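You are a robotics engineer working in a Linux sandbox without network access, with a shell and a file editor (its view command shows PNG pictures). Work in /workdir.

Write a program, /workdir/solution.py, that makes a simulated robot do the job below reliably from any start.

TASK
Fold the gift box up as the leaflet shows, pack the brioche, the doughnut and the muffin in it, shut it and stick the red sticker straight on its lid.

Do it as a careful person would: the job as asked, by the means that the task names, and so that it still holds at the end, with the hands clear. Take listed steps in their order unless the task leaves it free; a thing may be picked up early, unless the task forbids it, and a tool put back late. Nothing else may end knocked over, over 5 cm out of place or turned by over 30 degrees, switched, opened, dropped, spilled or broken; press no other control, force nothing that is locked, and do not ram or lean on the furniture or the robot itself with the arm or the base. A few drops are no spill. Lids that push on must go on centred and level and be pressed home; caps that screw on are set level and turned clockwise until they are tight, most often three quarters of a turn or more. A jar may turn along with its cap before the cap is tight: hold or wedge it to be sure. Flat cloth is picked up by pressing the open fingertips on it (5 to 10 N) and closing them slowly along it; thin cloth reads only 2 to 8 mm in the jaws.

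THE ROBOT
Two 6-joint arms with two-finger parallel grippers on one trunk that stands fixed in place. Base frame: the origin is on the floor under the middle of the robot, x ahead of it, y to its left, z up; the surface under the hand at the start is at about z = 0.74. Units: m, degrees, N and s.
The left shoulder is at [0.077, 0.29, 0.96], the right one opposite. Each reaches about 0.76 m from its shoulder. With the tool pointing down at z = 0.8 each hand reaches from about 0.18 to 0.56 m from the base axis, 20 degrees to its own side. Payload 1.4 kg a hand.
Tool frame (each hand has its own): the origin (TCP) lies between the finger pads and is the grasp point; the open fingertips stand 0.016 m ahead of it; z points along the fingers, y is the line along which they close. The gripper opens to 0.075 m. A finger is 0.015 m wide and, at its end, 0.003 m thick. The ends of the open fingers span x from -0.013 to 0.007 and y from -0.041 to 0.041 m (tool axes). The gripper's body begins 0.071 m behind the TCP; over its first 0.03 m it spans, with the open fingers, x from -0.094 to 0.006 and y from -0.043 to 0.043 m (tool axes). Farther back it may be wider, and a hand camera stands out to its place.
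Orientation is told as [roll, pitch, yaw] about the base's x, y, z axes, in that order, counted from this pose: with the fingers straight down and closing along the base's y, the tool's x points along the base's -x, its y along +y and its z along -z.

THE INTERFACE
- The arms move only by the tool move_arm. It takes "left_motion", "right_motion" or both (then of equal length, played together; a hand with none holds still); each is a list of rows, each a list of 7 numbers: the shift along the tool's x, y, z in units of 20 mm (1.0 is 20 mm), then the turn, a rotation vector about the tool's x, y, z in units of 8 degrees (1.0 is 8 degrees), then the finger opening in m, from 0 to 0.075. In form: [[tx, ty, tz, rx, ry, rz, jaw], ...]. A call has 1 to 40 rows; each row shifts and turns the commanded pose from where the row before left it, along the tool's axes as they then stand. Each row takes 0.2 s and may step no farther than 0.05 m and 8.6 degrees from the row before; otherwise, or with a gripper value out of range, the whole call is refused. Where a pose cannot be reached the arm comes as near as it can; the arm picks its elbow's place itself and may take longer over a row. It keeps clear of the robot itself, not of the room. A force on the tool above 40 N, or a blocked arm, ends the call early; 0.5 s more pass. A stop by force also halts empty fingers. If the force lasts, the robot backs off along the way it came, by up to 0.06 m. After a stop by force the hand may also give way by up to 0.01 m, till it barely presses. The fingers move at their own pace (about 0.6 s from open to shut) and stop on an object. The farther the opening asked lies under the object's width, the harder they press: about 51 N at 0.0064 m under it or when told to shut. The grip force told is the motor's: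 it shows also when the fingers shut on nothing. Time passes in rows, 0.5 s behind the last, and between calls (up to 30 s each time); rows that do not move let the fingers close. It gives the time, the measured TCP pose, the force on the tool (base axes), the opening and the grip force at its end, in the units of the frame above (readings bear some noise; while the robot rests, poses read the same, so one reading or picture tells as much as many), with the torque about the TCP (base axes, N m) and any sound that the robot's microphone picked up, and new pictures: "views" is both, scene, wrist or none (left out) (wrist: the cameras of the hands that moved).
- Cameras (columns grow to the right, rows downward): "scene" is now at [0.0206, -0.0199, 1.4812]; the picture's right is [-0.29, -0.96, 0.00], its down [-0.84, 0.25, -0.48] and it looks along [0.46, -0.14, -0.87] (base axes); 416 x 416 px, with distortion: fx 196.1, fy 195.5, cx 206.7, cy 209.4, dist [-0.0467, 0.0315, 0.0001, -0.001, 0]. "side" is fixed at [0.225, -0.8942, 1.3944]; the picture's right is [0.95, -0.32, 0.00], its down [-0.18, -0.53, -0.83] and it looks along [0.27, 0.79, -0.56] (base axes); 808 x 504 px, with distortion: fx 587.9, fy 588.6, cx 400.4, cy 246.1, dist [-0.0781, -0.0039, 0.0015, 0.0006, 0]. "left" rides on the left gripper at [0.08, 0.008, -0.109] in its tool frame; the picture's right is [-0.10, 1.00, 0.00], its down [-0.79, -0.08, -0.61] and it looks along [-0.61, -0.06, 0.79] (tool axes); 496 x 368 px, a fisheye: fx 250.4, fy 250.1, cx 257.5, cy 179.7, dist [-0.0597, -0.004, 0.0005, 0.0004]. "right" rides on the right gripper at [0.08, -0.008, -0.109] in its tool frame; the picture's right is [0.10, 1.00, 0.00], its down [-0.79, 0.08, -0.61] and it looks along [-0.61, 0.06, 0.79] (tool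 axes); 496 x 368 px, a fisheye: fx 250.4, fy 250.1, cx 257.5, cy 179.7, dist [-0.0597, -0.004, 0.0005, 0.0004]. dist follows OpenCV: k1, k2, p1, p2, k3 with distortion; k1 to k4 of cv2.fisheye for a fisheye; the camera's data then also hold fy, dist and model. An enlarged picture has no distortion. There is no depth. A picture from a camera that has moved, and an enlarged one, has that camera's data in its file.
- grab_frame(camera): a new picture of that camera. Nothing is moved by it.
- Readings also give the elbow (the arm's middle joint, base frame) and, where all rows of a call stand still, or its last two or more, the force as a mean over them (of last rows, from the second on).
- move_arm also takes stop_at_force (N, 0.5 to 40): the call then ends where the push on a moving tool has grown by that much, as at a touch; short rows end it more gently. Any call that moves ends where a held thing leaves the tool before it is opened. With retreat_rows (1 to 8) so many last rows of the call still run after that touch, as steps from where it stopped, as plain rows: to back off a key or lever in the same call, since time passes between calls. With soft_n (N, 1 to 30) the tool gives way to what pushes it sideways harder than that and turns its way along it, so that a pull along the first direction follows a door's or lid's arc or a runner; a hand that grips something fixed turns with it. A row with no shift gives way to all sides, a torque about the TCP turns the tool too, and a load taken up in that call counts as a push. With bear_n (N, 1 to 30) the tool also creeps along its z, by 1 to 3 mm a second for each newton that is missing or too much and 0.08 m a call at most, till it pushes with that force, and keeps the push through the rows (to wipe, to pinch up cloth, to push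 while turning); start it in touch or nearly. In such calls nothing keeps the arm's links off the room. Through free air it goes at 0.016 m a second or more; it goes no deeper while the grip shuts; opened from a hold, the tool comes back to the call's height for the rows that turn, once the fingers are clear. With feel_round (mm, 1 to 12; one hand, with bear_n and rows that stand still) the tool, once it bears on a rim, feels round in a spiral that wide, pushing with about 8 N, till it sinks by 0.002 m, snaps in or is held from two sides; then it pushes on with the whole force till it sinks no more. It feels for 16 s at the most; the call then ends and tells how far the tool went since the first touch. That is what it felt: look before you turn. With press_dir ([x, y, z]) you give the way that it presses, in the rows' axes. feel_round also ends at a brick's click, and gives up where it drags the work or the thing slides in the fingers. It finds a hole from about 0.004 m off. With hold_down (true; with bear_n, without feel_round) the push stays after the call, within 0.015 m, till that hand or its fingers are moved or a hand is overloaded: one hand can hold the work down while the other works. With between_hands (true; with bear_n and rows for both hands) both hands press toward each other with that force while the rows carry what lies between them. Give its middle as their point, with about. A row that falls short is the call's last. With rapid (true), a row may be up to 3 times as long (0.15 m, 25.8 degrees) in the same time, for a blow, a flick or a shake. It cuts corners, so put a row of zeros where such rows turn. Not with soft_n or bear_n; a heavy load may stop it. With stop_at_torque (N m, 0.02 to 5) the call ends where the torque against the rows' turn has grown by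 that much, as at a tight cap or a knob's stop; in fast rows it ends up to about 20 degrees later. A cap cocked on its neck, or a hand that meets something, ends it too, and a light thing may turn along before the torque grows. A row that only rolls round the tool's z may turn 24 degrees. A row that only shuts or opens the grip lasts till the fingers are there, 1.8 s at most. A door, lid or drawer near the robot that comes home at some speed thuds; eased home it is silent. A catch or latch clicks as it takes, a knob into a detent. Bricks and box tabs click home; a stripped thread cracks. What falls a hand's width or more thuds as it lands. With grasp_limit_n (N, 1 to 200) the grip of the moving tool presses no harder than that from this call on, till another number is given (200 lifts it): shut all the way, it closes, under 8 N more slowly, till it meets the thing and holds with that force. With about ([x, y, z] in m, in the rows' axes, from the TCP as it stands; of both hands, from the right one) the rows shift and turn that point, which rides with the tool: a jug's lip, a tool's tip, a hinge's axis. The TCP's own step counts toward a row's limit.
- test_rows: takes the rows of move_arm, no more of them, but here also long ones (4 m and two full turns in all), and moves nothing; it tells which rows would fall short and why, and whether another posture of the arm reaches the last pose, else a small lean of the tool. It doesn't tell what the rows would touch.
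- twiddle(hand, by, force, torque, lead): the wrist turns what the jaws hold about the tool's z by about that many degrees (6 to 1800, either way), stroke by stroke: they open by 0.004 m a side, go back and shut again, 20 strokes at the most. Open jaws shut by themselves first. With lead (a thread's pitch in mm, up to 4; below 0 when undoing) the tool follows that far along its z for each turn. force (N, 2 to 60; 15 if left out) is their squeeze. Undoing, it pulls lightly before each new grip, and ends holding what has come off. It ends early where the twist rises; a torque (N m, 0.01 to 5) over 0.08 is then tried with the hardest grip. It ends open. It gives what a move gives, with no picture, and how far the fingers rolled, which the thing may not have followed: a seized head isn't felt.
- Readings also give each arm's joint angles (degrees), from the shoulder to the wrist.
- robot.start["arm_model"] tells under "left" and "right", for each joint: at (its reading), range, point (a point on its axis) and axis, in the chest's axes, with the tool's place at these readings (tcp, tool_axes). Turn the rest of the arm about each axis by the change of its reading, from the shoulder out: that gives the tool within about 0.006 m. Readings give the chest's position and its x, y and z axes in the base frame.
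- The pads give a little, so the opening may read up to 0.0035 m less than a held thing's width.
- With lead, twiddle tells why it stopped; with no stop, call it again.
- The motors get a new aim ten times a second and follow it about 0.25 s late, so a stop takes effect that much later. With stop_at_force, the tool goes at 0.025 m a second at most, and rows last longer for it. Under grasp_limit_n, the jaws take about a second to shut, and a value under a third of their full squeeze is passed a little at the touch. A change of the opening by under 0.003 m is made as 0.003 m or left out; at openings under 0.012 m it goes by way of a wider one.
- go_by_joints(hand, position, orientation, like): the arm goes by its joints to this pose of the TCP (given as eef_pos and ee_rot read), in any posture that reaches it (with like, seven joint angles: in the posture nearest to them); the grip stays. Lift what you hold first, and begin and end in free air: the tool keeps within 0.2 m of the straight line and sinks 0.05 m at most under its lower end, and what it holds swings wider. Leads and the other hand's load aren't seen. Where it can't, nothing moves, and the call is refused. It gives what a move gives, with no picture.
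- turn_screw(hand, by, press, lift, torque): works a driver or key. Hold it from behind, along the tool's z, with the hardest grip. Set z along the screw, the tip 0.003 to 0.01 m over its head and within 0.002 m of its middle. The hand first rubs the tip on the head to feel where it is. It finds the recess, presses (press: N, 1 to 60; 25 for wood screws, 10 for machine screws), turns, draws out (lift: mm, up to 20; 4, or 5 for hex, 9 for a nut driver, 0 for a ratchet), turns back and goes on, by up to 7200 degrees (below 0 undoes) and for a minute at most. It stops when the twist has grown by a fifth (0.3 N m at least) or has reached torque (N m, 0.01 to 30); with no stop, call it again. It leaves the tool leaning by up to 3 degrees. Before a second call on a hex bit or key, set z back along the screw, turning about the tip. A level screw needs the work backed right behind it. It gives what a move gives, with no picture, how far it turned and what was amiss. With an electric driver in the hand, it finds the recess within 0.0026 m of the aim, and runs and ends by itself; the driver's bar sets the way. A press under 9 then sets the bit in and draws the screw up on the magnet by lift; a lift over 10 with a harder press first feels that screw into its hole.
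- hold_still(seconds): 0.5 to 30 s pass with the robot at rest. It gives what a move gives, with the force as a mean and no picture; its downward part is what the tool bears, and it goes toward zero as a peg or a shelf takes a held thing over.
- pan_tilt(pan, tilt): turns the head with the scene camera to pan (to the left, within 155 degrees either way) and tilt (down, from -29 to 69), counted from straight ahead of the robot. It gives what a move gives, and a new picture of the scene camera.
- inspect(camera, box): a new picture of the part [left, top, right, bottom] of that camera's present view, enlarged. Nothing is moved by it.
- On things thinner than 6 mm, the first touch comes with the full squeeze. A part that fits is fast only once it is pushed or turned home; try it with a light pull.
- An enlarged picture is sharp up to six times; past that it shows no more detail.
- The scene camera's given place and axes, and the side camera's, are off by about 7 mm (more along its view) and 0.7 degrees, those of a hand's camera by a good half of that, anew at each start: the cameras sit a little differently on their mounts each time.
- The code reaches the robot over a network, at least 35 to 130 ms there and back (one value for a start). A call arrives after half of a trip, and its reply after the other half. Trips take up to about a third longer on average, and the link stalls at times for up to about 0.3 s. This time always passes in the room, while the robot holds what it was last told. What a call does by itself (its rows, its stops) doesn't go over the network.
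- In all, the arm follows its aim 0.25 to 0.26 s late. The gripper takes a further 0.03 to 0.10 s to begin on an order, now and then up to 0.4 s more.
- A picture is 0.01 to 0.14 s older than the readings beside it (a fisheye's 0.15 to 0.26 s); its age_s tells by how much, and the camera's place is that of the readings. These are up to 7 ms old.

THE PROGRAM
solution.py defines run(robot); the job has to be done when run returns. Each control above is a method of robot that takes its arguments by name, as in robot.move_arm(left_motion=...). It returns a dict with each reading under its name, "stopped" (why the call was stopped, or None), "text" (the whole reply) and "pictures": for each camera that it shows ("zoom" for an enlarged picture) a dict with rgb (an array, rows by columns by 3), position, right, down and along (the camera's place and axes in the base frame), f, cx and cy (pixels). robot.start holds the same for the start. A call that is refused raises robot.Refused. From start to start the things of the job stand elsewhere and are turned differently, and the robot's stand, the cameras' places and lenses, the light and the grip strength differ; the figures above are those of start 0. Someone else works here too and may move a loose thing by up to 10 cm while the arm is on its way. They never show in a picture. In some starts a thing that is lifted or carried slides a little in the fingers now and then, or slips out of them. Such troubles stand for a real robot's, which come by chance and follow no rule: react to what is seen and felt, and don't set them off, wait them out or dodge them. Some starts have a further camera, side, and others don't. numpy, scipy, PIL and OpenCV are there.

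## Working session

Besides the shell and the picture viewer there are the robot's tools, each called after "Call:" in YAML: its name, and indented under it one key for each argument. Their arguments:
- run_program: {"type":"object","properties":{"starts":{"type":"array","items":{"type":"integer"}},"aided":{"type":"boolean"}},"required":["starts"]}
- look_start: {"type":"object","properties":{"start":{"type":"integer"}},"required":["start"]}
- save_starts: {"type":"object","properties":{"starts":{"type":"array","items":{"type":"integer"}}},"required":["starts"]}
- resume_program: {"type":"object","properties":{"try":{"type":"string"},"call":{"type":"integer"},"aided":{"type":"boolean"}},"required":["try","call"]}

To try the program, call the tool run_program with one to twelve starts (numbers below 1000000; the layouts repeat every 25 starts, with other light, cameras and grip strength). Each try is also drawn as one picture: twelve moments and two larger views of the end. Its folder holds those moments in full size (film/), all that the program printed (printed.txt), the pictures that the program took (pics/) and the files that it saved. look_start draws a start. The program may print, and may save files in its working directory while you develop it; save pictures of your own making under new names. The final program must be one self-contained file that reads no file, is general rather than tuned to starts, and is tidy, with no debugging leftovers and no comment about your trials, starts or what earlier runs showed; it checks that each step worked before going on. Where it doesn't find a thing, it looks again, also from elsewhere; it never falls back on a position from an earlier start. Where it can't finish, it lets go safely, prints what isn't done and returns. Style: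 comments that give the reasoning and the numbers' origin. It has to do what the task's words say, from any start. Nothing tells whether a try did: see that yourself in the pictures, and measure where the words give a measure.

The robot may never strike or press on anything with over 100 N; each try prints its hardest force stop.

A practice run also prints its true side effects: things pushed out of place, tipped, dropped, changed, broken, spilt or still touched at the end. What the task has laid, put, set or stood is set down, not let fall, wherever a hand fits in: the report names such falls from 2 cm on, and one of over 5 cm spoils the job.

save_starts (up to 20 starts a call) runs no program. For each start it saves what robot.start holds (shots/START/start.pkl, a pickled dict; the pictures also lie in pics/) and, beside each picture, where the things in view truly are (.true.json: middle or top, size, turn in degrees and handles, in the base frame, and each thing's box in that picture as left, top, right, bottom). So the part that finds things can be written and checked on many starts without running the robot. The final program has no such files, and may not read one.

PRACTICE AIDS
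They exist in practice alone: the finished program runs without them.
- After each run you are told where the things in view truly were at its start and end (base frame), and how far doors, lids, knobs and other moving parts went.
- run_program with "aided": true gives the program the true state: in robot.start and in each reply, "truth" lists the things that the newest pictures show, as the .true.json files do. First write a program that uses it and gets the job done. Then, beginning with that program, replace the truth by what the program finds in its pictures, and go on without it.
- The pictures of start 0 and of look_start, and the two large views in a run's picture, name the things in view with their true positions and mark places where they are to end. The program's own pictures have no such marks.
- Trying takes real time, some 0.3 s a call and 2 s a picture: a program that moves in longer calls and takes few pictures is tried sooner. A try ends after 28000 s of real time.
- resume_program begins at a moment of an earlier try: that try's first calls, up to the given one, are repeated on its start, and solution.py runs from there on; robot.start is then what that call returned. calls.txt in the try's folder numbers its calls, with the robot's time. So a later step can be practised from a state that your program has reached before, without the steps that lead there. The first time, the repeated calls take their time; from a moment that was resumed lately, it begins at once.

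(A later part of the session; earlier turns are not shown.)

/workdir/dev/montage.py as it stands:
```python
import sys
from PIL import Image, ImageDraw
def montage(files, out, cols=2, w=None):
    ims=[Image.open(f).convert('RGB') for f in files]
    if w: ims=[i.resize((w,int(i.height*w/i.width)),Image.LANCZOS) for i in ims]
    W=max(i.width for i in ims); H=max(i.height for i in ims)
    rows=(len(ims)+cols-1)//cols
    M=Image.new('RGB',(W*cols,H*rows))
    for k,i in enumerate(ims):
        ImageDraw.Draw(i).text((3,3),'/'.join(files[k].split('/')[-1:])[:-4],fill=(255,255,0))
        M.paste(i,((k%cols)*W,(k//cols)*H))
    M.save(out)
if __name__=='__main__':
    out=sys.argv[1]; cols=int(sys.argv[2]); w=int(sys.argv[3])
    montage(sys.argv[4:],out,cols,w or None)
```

```bash
cd /workdir && ls && wc -l dev/*.py mock/*.py
```

```text
__pycache__
dev
mock
pics
runs
shots
solution.py
start0
   18 dev/a1.py
   20 dev/a2.py
   27 dev/a3.py
   12 dev/a4.py
   57 dev/a5.py
   10 dev/a6.py
  136 dev/boxmodel.py
   25 dev/e1.py
   42 dev/e10.py
   42 dev/e11.py
   33 dev/e12.py
   30 dev/e13.py
   31 dev/e14.py
   35 dev/e15.py
   35 dev/e16.py
   20 dev/e17.py
   23 dev/e2.py
   30 dev/e3.py
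   24 dev/e4.py
   24 dev/e5.py
   18 dev/e6.py
   28 dev/e7.py
   17 dev/e8.py
   29 dev/e9.py
   16 dev/ik.py
   13 dev/ld.py
   70 dev/lib0.py
  114 dev/lib1.py
   15 dev/montage.py
   25 dev/u.py
  198 mock/sim.py
 1217 total
```

```bash
cd /workdir && cat dev/lib0.py dev/boxmodel.py dev/lib1.py dev/ik.py
```

```text
import time, pickle
import numpy as np, cv2
from scipy.spatial.transform import Rotation as Rot
np.set_printoptions(precision=4, suppress=True, linewidth=160)
R0=np.diag([-1.,1.,-1.])
def A(*v): return np.array(v,float)
def unit(v): v=np.asarray(v,float); return v/np.linalg.norm(v)
def rot(axis,deg): return Rot.from_rotvec(unit(axis)*np.radians(deg)).as_matrix()
def rpy(r,p,y): return Rot.from_euler('xyz',[r,p,y],degrees=True).as_matrix()@R0
def to_rpy(R): return Rot.from_matrix(R@R0).as_euler('xyz',degrees=True)
class Bot:
    def __init__(s,robot):
        s.robot=robot; s.last=robot.start; s.log=[]
        s.cmd={h:s.pose(h) for h in('left','right')}
        s.jaw={h:float(np.clip(s.last[h+'_gripper_width'],0,0.075)) for h in('left','right')}
    def pose(s,h): return A(*s.last[h+'_eef_pos']), rpy(*s.last[h+'_ee_rot'])
    def show(s,h,tag=''):
        r=s.last; p,R=s.pose(h)
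        print(tag,h[0],'t',r['clock'],'p',p,'rot',r[h+'_ee_rot'],'d',np.round((p-s.cmd[h][0])*1000,1),'F',r[h+'_contact_force'],'w',r[h+'_gripper_width'],'stop',r['stopped'])
    def rows(s,h,wps,step=0.03,turn=8):
        p,R=s.cmd[h]; out=[]
        for (p1,R1,j) in wps:
            rv=Rot.from_matrix(R.T@R1).as_rotvec()
            n=max(1,int(np.ceil(max(np.linalg.norm(p1-p)/step,np.degrees(np.linalg.norm(rv))/turn)-1e-6)))
            d=(p1-p)/n
            for k in range(n):
                out.append([*(R.T@d/0.02),*(np.degrees(rv)/n/8),j]); R=R@Rot.from_rotvec(rv/n).as_matrix()
            p=p1
        return [[float(x) for x in r] for r in out],(p,R)
    def go(s,h,p=None,R=None,jaw=None,step=0.03,turn=8,**kw):
        p=s.cmd[h][0] if p is None else A(*p); R=s.cmd[h][1] if R is None else R
        if jaw is not None: s.jaw[h]=jaw
        rows,end=s.rows(h,[(p,R,s.jaw[h])],step,turn)
        for i in range(0,len(rows),40):
            s.last=s.robot.move_arm(**{h+'_motion':rows[i:i+40]},**kw)
        s.cmd[h]=end
        return s.last
import builtins
_LOG=open('log.txt','w')
def print(*a,**k):
    builtins.print(*a,**k,file=_LOG); _LOG.flush()
def project(cam,P):
    P=np.asarray(P,float); d=P-cam['position']
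    x,y,z=d@A(*cam['right']),d@A(*cam['down']),d@A(*cam['along'])
    k=cam.get('dist')
    if k is None: u,v=x/z,y/z
    elif cam['model']=='fisheye':
        r=np.hypot(x,y)+1e-12; t=np.arctan2(r,z); t2=t*t
        s=t*(1+t2*(k[0]+t2*(k[1]+t2*(k[2]+t2*k[3]))))/r; u,v=x*s,y*s
    else:
        a,b=x/z,y/z; r2=a*a+b*b; s=1+r2*(k[0]+r2*(k[1]+r2*k[4]))
        u=a*s+2*k[2]*a*b+k[3]*(r2+2*a*a); v=b*s+k[2]*(r2+2*b*b)+2*k[3]*a*b
    return np.stack([cam['f']*u+cam['cx'],cam.get('fy',cam['f'])*v+cam['cy']],-1)
def zoom(robot,cam,name,P,half):
    u,v=project(cam,P); return robot.inspect(camera=name,box=[int(u-half),int(v-half),int(u+half),int(v+half)])
def truth(r,name):
    for t in r.get('truth',[]):
        if t['name']==name: return t
def angles(r):
    o=' '.join(f"{t['name'][9:]}={t['now']}" for t in r['truth'] if 'now' in t and abs(t['now'])>0.6)
    b=truth(r,'gift box')
    return (f"box {b['centre']} {b['yaw']} tilt {b['tilt']} " if b else '')+o
def frame(z,y):
    z=unit(z); y=unit(np.asarray(y,float)-z*np.dot(y,z)); return np.stack([np.cross(y,z),y,z],1)
def path(b,h,wps,step=0.01,turn=8,**kw):
    rows,end=b.rows(h,wps,step,turn)
    for i in range(0,len(rows),40):
        b.last=b.robot.move_arm(**{h+'_motion':rows[i:i+40]},**kw)
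    b.cmd[h]=end; b.jaw[h]=wps[-1][2]
    return b.last
# ---- the blank: (u, v) in mm; u to the lid, v to the left
def mirror(pts): return [(u,-v) for u,v in pts]
def both(pts): return pts+mirror(pts)[::-1]
EAR=[(54.5,113.5),(54.5,158.7),(58,162),(91,162),(105,137),(106.5,113.5)]
PANELS={
 'base':(None,None,[(-52,-115.7),(-52,115.7),(52,115.7),(52,-115.7)]),
 'front':('base',('u',-52),both([(-52,113.9),(-108.2,113.9),(-108.2,10.8),(-102.8,9.5),(-99,5.6),(-97.3,0.5)])),
 'back':('base',('u',52),both([(52,113.9),(107.8,113.9)])),
 'lid':('back',('u',107.8),both([(107.8,108),(209.3,108)])),
 'tuck':('lid',('u',209.3),both([(209.3,103.6),(239.2,103.6),(245.8,102.1),(253.3,97.5),(258.4,89.8),(260.2,81)]))}
for side,sg in(('L',1),('R',-1)):
    m=(lambda p:p) if sg>0 else mirror
    PANELS.update({
     'fear'+side:('front',('v',113.5*sg),m([(-u,v) for u,v in EAR])),
     'bear'+side:('back',('v',113.5*sg),m(EAR)),
     'outer'+side:('base',('v',115.7*sg),m([(-53,115.7),(-53,171.8),(53,171.8),(53,115.7)])),
     'top'+side:('outer'+side,('v',171.8*sg),m([(-50,171.8),(-49.8,176.4),(49.8,176.4),(50,171.8)])),
     'inner'+side:('top'+side,('v',176.4*sg),m([(-49.8,176.4),(-47,231.8),(47,231.8),(49.8,176.4)])),
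     'wing'+side:('lid',('v',107.7*sg),m([(110.3,107.7),(111.3,116.3),(114.5,123.3),(120,131),(130.5,141),(140.2,148.2),(153.5,155.8),(187.8,155.8),(205.3,107.7)]))})
HINGES=[n for n in PANELS if n!='base']
def panel_frames(ang):
    """For each panel (R, t): flat point (u, v, 0) in m -> box frame."""
    F={'base':(np.eye(3),A(0,0,0.00075))}
    for n in HINGES:
        parent,(ax,c),_=PANELS[n]; a=np.radians(ang.get(n,0.0))*np.sign(c); cs,sn=np.cos(a),np.sin(a)
        if ax=='u': R=np.array([[cs,0,-sn],[0,1,0],[sn,0,cs]]); p=A(c/1000,0,0)
        else: R=np.array([[1,0,0],[0,cs,-sn],[0,sn,cs]]); p=A(0,c/1000,0)
        Rp,tp=F[parent]; F[n]=(Rp@R,tp+Rp@(p-R@p))
    return F
def _samples():
    out={}
    for n,(_,_,poly) in PANELS.items():
        P=np.array(poly,float)/1000; Q=np.roll(P,-1,0)
        sg=np.sign(np.sum(P[:,0]*Q[:,1]-P[:,1]*Q[:,0])); pts=[];tan=[];nor=[]
        for a,b in zip(P,Q):
            L=np.linalg.norm(b-a); k=int(L/0.004+0.3)
            t=(b-a)/L
            for s in (np.arange(k)+0.5)/max(k,1):
                pts.append([*(a+s*(b-a)),0]); tan.append([*t,0]); nor.append([sg*t[1],-sg*t[0],0])
        out[n]=(np.array(pts),np.array(tan),np.array(nor))
    return out
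SAMPLES=_samples()
NAMES=list(PANELS)
OWNER=np.concatenate([[i]*len(SAMPLES[n][0]) for i,n in enumerate(NAMES)])
def _masks():
    out={}
    for n,(_,_,poly) in PANELS.items():
        m=np.zeros((1100,1100),np.uint8); cv2.fillPoly(m,[np.round((np.array(poly)[:,::-1]+275)*2).astype(np.int32)],1); out[n]=m.astype(bool)
    return out
MASKS=_masks()
def edge_points(F,k=0):
    return np.concatenate([SAMPLES[n][k]@F[n][0].T+(F[n][1] if k==0 else 0) for n in NAMES])
def first_hit(F,eye,D):
    """Index of the panel that each ray meets first (-1: none), and how far along."""
    best=np.full(len(D),np.inf); who=np.full(len(D),-1)
    for i,n in enumerate(NAMES):
        R,t=F[n]; o=(eye-t)@R; d=D@R
        s=-o[2]/np.where(np.abs(d[:,2])<1e-9,1e-9,d[:,2])
        ij=np.clip(np.round((o[:2]+s[:,None]*d[:,:2])*2000+550),0,1099).astype(int)
        hit=MASKS[n][ij[:,0],ij[:,1]]&(s>0)&(s<best)
        best[hit]=s[hit]; who[hit]=i
    return who,best
def visible_edges(F,eye):
    """For each edge sample: seen?, the panel behind it, and the outward direction across the view."""
    P,T,N=edge_points(F),edge_points(F,1),edge_points(F,2)
    V=P-eye; V/=np.linalg.norm(V,axis=1,keepdims=True)
    O=np.cross(V,T); O/=np.linalg.norm(O,axis=1,keepdims=True)+1e-12
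    face=np.sum(O*N,1); O*=np.sign(face)[:,None]
    win,_=first_hit(F,eye,P-0.0012*O-eye); wout,_=first_hit(F,eye,P+0.003*O-eye)
    return (win==OWNER)&(np.abs(face)>0.12),wout,O
def sample(img,uv):
    sh=uv.shape[:-1]; uv=uv.reshape(sh[0],-1,2).astype(np.float32)
    o=cv2.remap(img,uv[...,0],uv[...,1],cv2.INTER_LINEAR,borderMode=cv2.BORDER_CONSTANT)
    return o.reshape(*sh,*img.shape[2:])
def fit_box(cam,R,t,ang,free=(),dof='xyzabc',reach=(0.012,0.006,0.003,0.002),prior=None):
    """Fits the box's pose (R, t) and the hinges in free to the picture's edges."""
    img=cv2.GaussianBlur(cam['rgb'].astype(np.float32),(0,0),0.7)
    ang=dict(ang); eye_w=A(*cam['position']); cols=['xyzabc'.index(c) for c in dof]
    for r in reach:
        F=panel_frames(ang); eye=(eye_w-t)@R
        seen,behind,O=visible_edges(F,eye); sil=seen&(behind<0); idx=np.flatnonzero(sil)
        P=edge_points(F)[idx]; O=O[idx]
        K=25; s=np.linspace(-r-0.002,r+0.002,2*K+1)
        uv=project(cam,(P[:,None]+s[None,:,None]*O[:,None])@R.T+t)
        c=sample(img,uv); red=c[...,0]-c[...,1]; tone=red/(c[...,0]+c[...,1]+20)
        pink=(tone>0.045)&(tone<0.33)&(c[...,2]>0.78*c[...,1]); green=tone<-0.035
        px=np.linalg.norm(uv[:,-1]-uv[:,0],axis=1)/(s[-1]-s[0])
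        w=max(2,int(np.ceil(max(0.0012,2.2/np.median(px))/(s[1]-s[0]))))
        g=np.zeros_like(red); g[:,1:-1]=red[:,:-2]-red[:,2:]
        ok=np.zeros_like(pink); ok[:,w:-w]=pink[:,:-2*w]&green[:,2*w:]
        sc=np.where(ok,g,0)*np.exp(-0.5*(s/r)**2); j=sc.argmax(1); n=np.arange(len(j)); good=sc[n,j]>0
        win=np.clip(j[:,None]+np.arange(-w,w+1),0,2*K); gw=np.maximum(g[n[:,None],win],0)**2
        off=(gw*s[win]).sum(1)/(gw.sum(1)+1e-9)
        idx,P,O,off=idx[good],P[good],O[good],off[good]
        if len(idx)<15: return None
        # the measured edge lies in a plane through the eye; Gauss-Newton on the distance to it
        Q=(P+off[:,None]*O)@R.T+t; Tn=edge_points(F,1)[idx]@R.T
        Nw=np.cross(Q-eye_w,Tn); Nw/=np.linalg.norm(Nw,axis=1,keepdims=True)
        for _ in range(4):
            F=panel_frames(ang); Pb=edge_points(F)[idx]; Pw=Pb@R.T+t
            e=np.sum((Pw-Q)*Nw,1)
            J=np.c_[Nw,np.cross(Pw-t,Nw)][:,cols]
            for h in free:
                d=(edge_points(panel_frames({**ang,h:ang.get(h,0)+1}))[idx]-Pb)@R.T
                J=np.c_[J,np.sum(d*Nw,1)*57.3]
            sig=max(0.0004,1.5*np.median(np.abs(e))); wt=1/(1+(e/sig/1.5)**2)
            H=J.T@(J*wt[:,None]); x=-np.linalg.solve(H+1e-5*np.eye(len(H)),J.T@(wt*e))
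            d=np.zeros(6); d[cols]=x[:len(cols)]
            t=t+d[:3]; R=Rot.from_rotvec(d[3:]).as_matrix()@R
            for h,a in zip(free,x[len(cols):]): ang[h]=ang.get(h,0)+np.degrees(a)
    return dict(R=R,t=t,ang=ang,n=int((np.abs(e)<0.001).sum()),of=int(sil.sum()),rms=float(np.median(np.abs(e))),cov=np.linalg.inv(H+1e-9*np.eye(len(H)))*0.001**2)
def draw_box(cam,R,t,ang,col=(0,255,255),img=None):
    img=cam['rgb'].copy() if img is None else img
    F=panel_frames(ang); seen,_,_=visible_edges(F,(A(*cam['position'])-t)@R)
    for u,v in project(cam,edge_points(F)[seen]@R.T+t):
        if 0<=u<img.shape[1]-1 and 0<=v<img.shape[0]-1: img[int(round(v)),int(round(u))]=col
    return img
class Arm:
    def __init__(s,model,origin):
        k=[0,1,3,4,5,6]
        s.q0=A(*model['at'])[k]; s.lim=np.array(model['range'])[k]; s.pt=np.array(model['point'])[k]+origin
        s.ax=np.array([unit(model['axis'][i]) for i in k]); s.tcp=A(*model['tcp'])+origin
        s.R=Rot.from_matrix(np.array(model['tool_axes']).T).as_matrix()
    def fk(s,q):
        R=np.eye(3); t=np.zeros(3); pts=[]; axs=[]
        for Ri,p,a in zip(Rot.from_rotvec(s.ax*np.radians(q-s.q0)[:,None]).as_matrix(),s.pt,s.ax):
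            pts.append(R@p+t); axs.append(R@a); t=t+R@(p-Ri@p); R=R@Ri
        return R@s.tcp+t,R@s.R,np.array(pts),np.array(axs)
    def ik(s,p,R,q):
        q=q.copy()
        for _ in range(40):
            p1,R1,pts,axs=s.fk(q); e=np.r_[p-p1,0.2*Rot.from_matrix(R@R1.T).as_rotvec()]
            if np.linalg.norm(e)<2e-4: return q
            J=np.r_[np.cross(axs,p1-pts).T,0.2*axs.T]
            d=np.degrees(J.T@np.linalg.solve(J@J.T+1e-5*np.eye(6),e)); q+=d*min(1,25/np.abs(d).max())
        return None
TABLE=0.74
JOINTS=[0,1,3,4,5,6]
TIP=A(0.0055,0.0015,0.016)
def rays(cam,uv):
    """Unit rays through pixels of an enlarged (undistorted) picture."""
    uv=np.asarray(uv,float); d=((uv[...,0]-cam['cx'])/cam['f'])[...,None]*cam['right']+((uv[...,1]-cam['cy'])/cam['f'])[...,None]*cam['down']+cam['along']
    return d/np.linalg.norm(d,axis=-1,keepdims=True)
def moved(cam,R,t):
    c=dict(cam); c['position']=R@cam['position']+t
    for k in('right','down','along'): c[k]=R@cam[k]
    return c
def tones(rgb):
    c=rgb.astype(np.float32); tone=(c[...,0]-c[...,1])/(c[...,0]+c[...,1]+20)
    return (tone>0.045)&(tone<0.33)&(c[...,2]>0.78*c[...,1]), tone<-0.035
class Hand:
    def __init__(s,job,name):
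        s.job=job; s.name=name; s.sg=1 if name=='left' else -1
        st=job.robot.start; s.arm=Arm(st['arm_model'][name],A(*st['chest position']))
        s.jaw=float(np.clip(st[name+'_gripper_width'],0,0.075)); s.sync()
        s.dp=np.zeros(3); s.dR=np.eye(3); s.mount=(np.eye(3),np.zeros(3))
    def read(s): r=s.job.last; return A(*r[s.name+'_eef_pos']),rpy(*r[s.name+'_ee_rot'])
    def sync(s): s.cp,s.cR=s.read()
    def pose(s): p,R=s.read(); return p+s.dp,s.dR@R
    def aim(s): return s.cp+s.dp,s.dR@s.cR
    def q(s): return A(*s.job.last[s.name+'_joint angles'])[JOINTS]
    def force(s): return A(*s.job.last.get(s.name+'_mean force',s.job.last[s.name+'_contact_force']))
    def width(s): return s.job.last[s.name+'_gripper_width']
    def steps(s,wps,step,turn):
        p,R=s.cp,s.cR; out=[]
        for p1,R1,jaw in wps:
            p1=p1-s.dp; R1=s.dR.T@R1; rv=Rot.from_matrix(R.T@R1).as_rotvec()
            n=max(1,int(np.ceil(max(np.linalg.norm(p1-p)/step,np.degrees(np.linalg.norm(rv))/turn)-1e-6)))
            out+=[(p+(p1-p)*k/n,R@Rot.from_rotvec(rv*k/n).as_matrix(),jaw) for k in range(1,n+1)]
            p,R=p1,R1
        return out
    def rows(s,poses):
        out=[]
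        for p,R,jaw in poses:
            out.append([float(x) for x in(*(s.cR.T@(p-s.cp)/0.02),*(np.degrees(Rot.from_matrix(s.cR.T@R).as_rotvec())/8),jaw)])
            s.cp,s.cR,s.jaw=p,R,jaw
        return out
    def move(s,wps,step=0.03,turn=8,**kw): return s.job.move({s:wps},step,turn,**kw)
    def go(s,p=None,R=None,jaw=None,**kw):
        a=s.aim(); return s.move([(a[0] if p is None else A(*p),a[1] if R is None else R,s.jaw if jaw is None else jaw)],**kw)
    def in_tool(s,cam):
        p,R=s.read(); return moved(cam,R.T,-R.T@p)
    def camera(s,cam=None):
        cam=cam or s.job.call('grab_frame',camera=s.name)['pictures'][s.name]
        p,R=s.pose(); return moved(moved(s.in_tool(cam),*s.mount),R,p)
    def calibrate(s):
        full=s.in_tool(s.job.robot.start['pictures'][s.name]) if False else s.in_tool(s.job.call('grab_frame',camera=s.name)['pictures'][s.name])
        tips=[TIP*A(1,sg,1)+A(0,sg*s.width()/2,0) for sg in(-1,1)]
        u,v=project(full,(tips[0]+tips[1])/2)
        cam=s.in_tool(s.job.call('inspect',camera=s.name,box=[int(u-100),int(v-74),int(u+100),int(v+74)])['pictures']['zoom'])
        g=cv2.GaussianBlur(cam['rgb'].max(2).astype(np.float32),(0,0),0.8); found=[]
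        for tip in tips:
            u,v=np.round(project(cam,tip)).astype(int); r=int(0.016*cam['f']/0.15)
            u0,v0=max(0,u-r),max(0,v-r); w=g[v0:v+int(1.5*r),u0:u+r]
            bg,fg=np.percentile(w[:r//3],30),np.percentile(w[-r//2:],15)
            _,lab,stats,_=cv2.connectedComponentsWithStats((w<min((bg+fg)/2,1.5*fg+15)).astype(np.uint8))
            ys,xs=np.nonzero(lab==1+np.argmax(stats[1:,4])); top=ys.min()
            found.append((u0+xs[ys<top+r/14].mean(),v0+top-0.5))
        r0,r1=rays(cam,found); n=unit(np.cross(r0,r1)); gap=tips[1]-tips[0]
        flat=unit(gap-n*(gap@n))*np.linalg.norm(gap)
        a,b=np.linalg.lstsq(np.c_[-r0,r1],flat,rcond=None)[0]
        R=Rot.from_rotvec(np.cross(unit(flat),unit(gap))).as_matrix()
        s.mount=(R,tips[0]-R@(cam['position']+a*r0))
        print(s.name,'mount',np.round((R@cam['position']+s.mount[1]-cam['position'])*1000,1),np.degrees(Rot.from_matrix(R).as_rotvec()).round(2))
    def look(s,free=(),cam=None,reach=(0.016,0.010,0.005,0.003,0.002)):
        j=s.job; cam=s.camera(cam); f=fit_box(cam,j.B,j.C,j.ang,free,reach=reach)
        if f is None: print('no fit'); return None
        ER=j.B@f['R'].T; p,_=s.pose(); d=ER@(p-f['t'])+j.C-p
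        s.dp=s.dp+d; s.dR=ER@s.dR; j.ang.update(f['ang'])
        print('  look',s.name,f['n'],f['of'],'d',(d*1000).round(1),'dp',(s.dp*1000).round(1),'dR',np.degrees(Rot.from_matrix(s.dR).as_rotvec()).round(1),{h:round(j.ang[h],1) for h in free})
        return f
class Job:
    def __init__(s,robot):
        s.robot=robot; s.last=robot.start; s.L=Hand(s,'left'); s.R=Hand(s,'right'); s.ang={}
    def call(s,name,**kw):
        r=getattr(s.robot,name)(**kw); s.reply=r
        if 'left_eef_pos' in r: s.last=r
        return r
    def move(s,plan,step=0.03,turn=8,**kw):
        poses={h:h.steps(w,step,turn) for h,w in plan.items()}; n=max(len(p) for p in poses.values())
        for p in poses.values(): p+=[p[-1]]*(n-len(p))
        for i in range(0,n,40):
            r=s.call('move_arm',**{h.name+'_motion':h.rows(p[i:i+40]) for h,p in poses.items()},**kw)
            extra=[l for l in r['text'].split('\n') if not l.startswith(('left_','right_','chest','head','clock','left joints','right joints','stops so far'))]
            if extra: print('  !!',extra)
            if r['stopped'] or 'out of reach' in r['text']:
                print('  STOP',r['stopped'])
                for h in poses: h.sync()
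                return False
        return True
    def W(s,u,v,w): return s.C+s.B@A(u,v,w)/1000
    def local(s,p): return s.B.T@(p-s.C)*1000
    def scene(s,P=None,half=0.3):
        P=s.W(50,0,0) if P is None else P; u,v=project(s.wide,P); r=half*s.wide['f']/np.linalg.norm(P-s.wide['position'])
        return moved(s.call('inspect',camera='scene',box=[int(u-r),int(v-r),int(u+r),int(v+r)])['pictures']['zoom'],*s.scene_fix)
    def from_truth(s):
        c=truth(s.last,'gift box'); s.C=A(*c['centre']); s.C[2]=TABLE; s.B=rot([0,0,1],c['yaw']+90)
        s.wide=s.call('pan_tilt',pan=0,tilt=64)['pictures']['scene']; s.scene_fix=(np.eye(3),np.zeros(3))
def short(r): return angles(r).replace('right ','R').replace('left ','L').replace(' wall','').replace('tilt 0 ','')
def ang(j,name):
    key={'fear':'front ear','bear':'back ear','inner':'inner wall','outer':'outer wall','top':'wall top','wing':'lid wing'}
    n='gift box '+({'L':'left ','R':'right '}[name[-1]]+key[name[:-1]] if name[-1] in'LR' else {'front':'front wall','back':'back wall','lid':'lid','tuck':'tuck flap'}[name])
    t=truth(j.reply,n); return t['now'] if t else None
def retruth(j):
    c=truth(j.last,'gift box'); j.C=A(*c['centre']); j.C[2]=TABLE; j.B=rot([0,0,1],c['yaw']+90)
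def begin(robot):
    j=Job(robot); j.from_truth(); W=j.W; L,R=j.L,j.R
    j.move({L:[(W(0,200,130),j.B@rpy(0,0,0),0.075)],R:[(W(-10,-15,110),j.B@rpy(0,0,0),0.075)]}); R.calibrate(); R.look()
    j.move({R:[(W(0,-200,130),j.B@rpy(0,0,0),0.075)],L:[(W(-10,15,110),j.B@rpy(0,0,0),0.075)]}); L.calibrate(); L.look()
    return j,W,L,R
def joints(side,p,R):
    """Joint angles (degrees, nan where too far) of the left (+1) or right (-1) arm for TCP poses."""
    x,z=R[...,0],R[...,2]; P=p-0.044*x-0.1663*z-A(0.06,0.3*side,0.96)
    az=np.arctan2(P[...,1],P[...,0]); c,s=np.cos(az),np.sin(az)
    zr,zn=z[...,0]*c+z[...,1]*s,z[...,1]*c-z[...,0]*s
    down=np.arctan2(-z[...,2],zr)
    r=np.hypot(P[...,0],P[...,1])-0.02-0.074*np.cos(down); h=P[...,2]+0.074*np.sin(down); d=np.hypot(r,h)
    with np.errstate(invalid='ignore'):
        q2=np.pi/2-np.arctan2(h,r)-np.arccos((0.264**2+d*d-0.2522**2)/(2*0.264*d))
        q3=np.pi-np.arccos((0.264**2+0.2522**2-d*d)/(2*0.264*0.2522))+np.radians(13.76)
    ax=np.stack([np.sin(down)*c,np.sin(down)*s,np.cos(down)],-1)
    q6=np.arctan2(np.sum(ax*R[...,1],-1),-np.sum(ax*x,-1))
    return np.degrees(np.stack([-side*az,q2,q3,down-q2-q3+np.pi/2,np.pi/2+side*np.arcsin(zn),-q6*side],-1))
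LIM=np.array([[-148,173],[-88,118],[2,175],[-88,88],[2,178],[-118,118.]])
def margin(side,p,R):
    q=joints(side,p,R); return np.nan_to_num(np.minimum(q-LIM[:,0],LIM[:,1]-q).min(-1),nan=-99)
```

View /workdir/start0/pics/000_side.png

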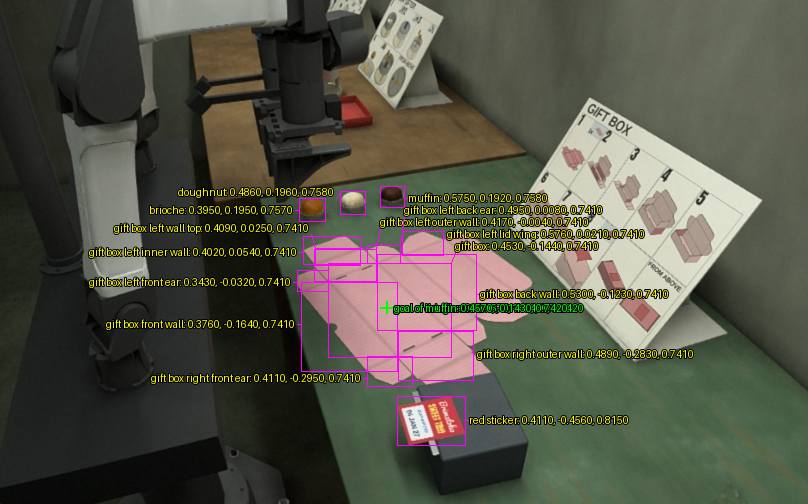

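```bash
cd /workdir && python3 dev/montage.py dev/m.png 2 700 runs/025_start21/pics/070_right.png runs/025_start21/pics/072_right.png runs/025_start21/pics/073_zoom.png runs/025_start21/pics/074_zoom.png; cat dev/e17.py; cat dev/e10.py; cat runs/025_start21/log.txt | head -40
```

```text
def run(robot):
    j=Job(robot); j.from_truth(); L,R=j.L,j.R; log=[]
    s=truth(robot.start,'red sticker') or truth(j.reply,'red sticker')
    def rec(h):
        r=j.call('hold_still',seconds=0.5)
        log.append((h.name,h.cp.copy(),h.cR.copy(),{k:v for k,v in r.items() if k.startswith(h.name)}))
    c=j.C
    for R_ in(rpy(0,0,0),rpy(0,0,80),rpy(0,-25,0)):
        p=A(c[0],c[1]+0.03,0.80); L.go(p,R_,0.075); rec(L)
        for d in(A(0,0,-.05),A(0,0,-.06),A(0,0,-.075),A(.015,0,-.075),A(0,.02,-.075),A(-.015,0,-.075),A(0,0,-.06),A(0,0,0)):
            L.go(p+d,step=0.01); rec(L)
    L.go(A(0.3,0.25,0.95),rpy(0,0,0))
    pickle.dump(log,open('rec.pkl','wb'))
    S=A(*s['centre']); yaw=s['yaw']+90
    R.go(S+A(0,0,0.12),rpy(0,0,yaw)); j.call('grab_frame',camera='right')
    B=rot([0,0,1],yaw)
    R.go(S+B@A(-0.07,0.0,0.05),B@rpy(0,-20,0)); j.call('grab_frame',camera='right')
    if 'side' in robot.start['pictures']: zoom(robot,robot.start['pictures']['side'],'side',S,60)
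    zoom(robot,j.wide,'scene',S,30)
    print(j.last['clock'])
def run(robot):
    j=Job(robot); j.from_truth(); W=j.W; L,R=j.L,j.R
    def retruth():
        c=truth(j.last,'gift box'); j.C=A(*c['centre']); j.C[2]=TABLE; j.B=rot([0,0,1],c['yaw']+90)
    j.move({L:[(W(0,250,160),j.B@rpy(0,0,0),0.075)],R:[(W(-20,-120,130),j.B@rpy(0,0,0),0.075)]})
    R.calibrate(); L.calibrate(); R.look(); L.look()
    def st(h,tag,pic=False):
        sg=h.sg
        if pic: j.call('inspect',camera=h.name,box=[260-90,90,260+90,224])
        p,Rm=h.pose(); print(tag,j.local(p+Rm@A(0,sg*h.width()/2,0.016)).round(1),j.local(p+Rm@A(0,-sg*h.width()/2,0.016)).round(1),h.width(),j.last[h.name+'_grasp_force'],h.force(),short(j.last))
    def pinch(h,u,edge,Lh,top,grip,press):
        sg=h.sg; print('PINCH',top,grip,press); retruth()
        def pose(vin,w,roll,jaw,cmdjaw):
            Rr=j.B@rpy(sg*roll,0,0); return (W(u,sg*vin,w)-Rr@A(0,-sg*jaw/2000,0.016),Rr,cmdjaw)
        vin=edge+4-75
        h.move([pose(vin,60,0,75,0.075)]); h.look(); h.move([pose(vin,15,0,75,0.075)]); h.look()
        h.move([pose(vin,-press,0,75,0.075)],0.008); st(h,'down')
        h.move([pose(vin,-press,0,70,0)]*1,grasp_limit_n=grip); h.go(); st(h,'shut')
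        d=edge-Lh-vin
        for a in top:
            e=A(d+Lh*np.cos(np.radians(a)),Lh*np.sin(np.radians(a)))
            h.move([pose(vin,-press,np.degrees(np.arctan2(e[1],e[0])),np.linalg.norm(e),0)],turn=8); st(h,a)
        h.go(jaw=0.075); st(h,'open',1)
        h.go(h.aim()[0]+A(0,0,0.1)); st(h,'up')
    def fold(h,u,hinge,Lh,tops):
        sg=h.sg
        def tip(dv,w,tilt): Rr=j.B@rpy(-sg*tilt,0,0); return (W(u,sg*(hinge+dv),w)-Rr@A(0,0,0.016),Rr,0)
        h.move([tip(Lh+10,60,50)]); h.move([tip(Lh+10,15,50)]); h.look(reach=(0.008,0.004,0.002))
        h.move([tip(Lh+10,-3,50),tip(Lh-15,-3,50)],0.005); st(h,'under',1)
        def arc(a,r=32): return tip(r*np.cos(np.radians(a))+4*np.sin(np.radians(a)),r*np.sin(np.radians(a))-4*np.cos(np.radians(a)),50-max(0,a-60)*0.3)
        for top in tops:
            h.move([arc(a) for a in range(10,top+1,10)],0.02); st(h,('to',top),1)
            h.move([arc(a) for a in range(top,9,-10)],0.02); st(h,'  back')
            j.call('hold_still',seconds=3); st(h,'  3s')
        h.move([tip(Lh+30,10,50),tip(Lh+30,110,30)])
    pinch(R,-75,162,48.5,(12,24,36),14,35)
    retruth(); RL=j.B@rot([1,0,0],-30)@rpy(0,0,-90)
    L.go(W(-15,20,80),RL,0.075); L.look(); L.go(W(-15,0,20)); L.go(W(-15,0,-20),step=0.01); retruth()
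    fold(R,-78,113.5,48.5,(40,60,90,120,150,170))
    j.call('hold_still',seconds=30); print(short(j.last))
    pinch(R,0,232,56,(12,24,36),14,35)
    j.call('hold_still',seconds=30); print(short(j.last))
  !! ['right hand out of reach, approached as far as the arm can: row 8 (row 8: joint 4 at its end (1 is at the shoulder); short by 0.028 m and 0.0 degrees)']
  STOP None
71.5
```

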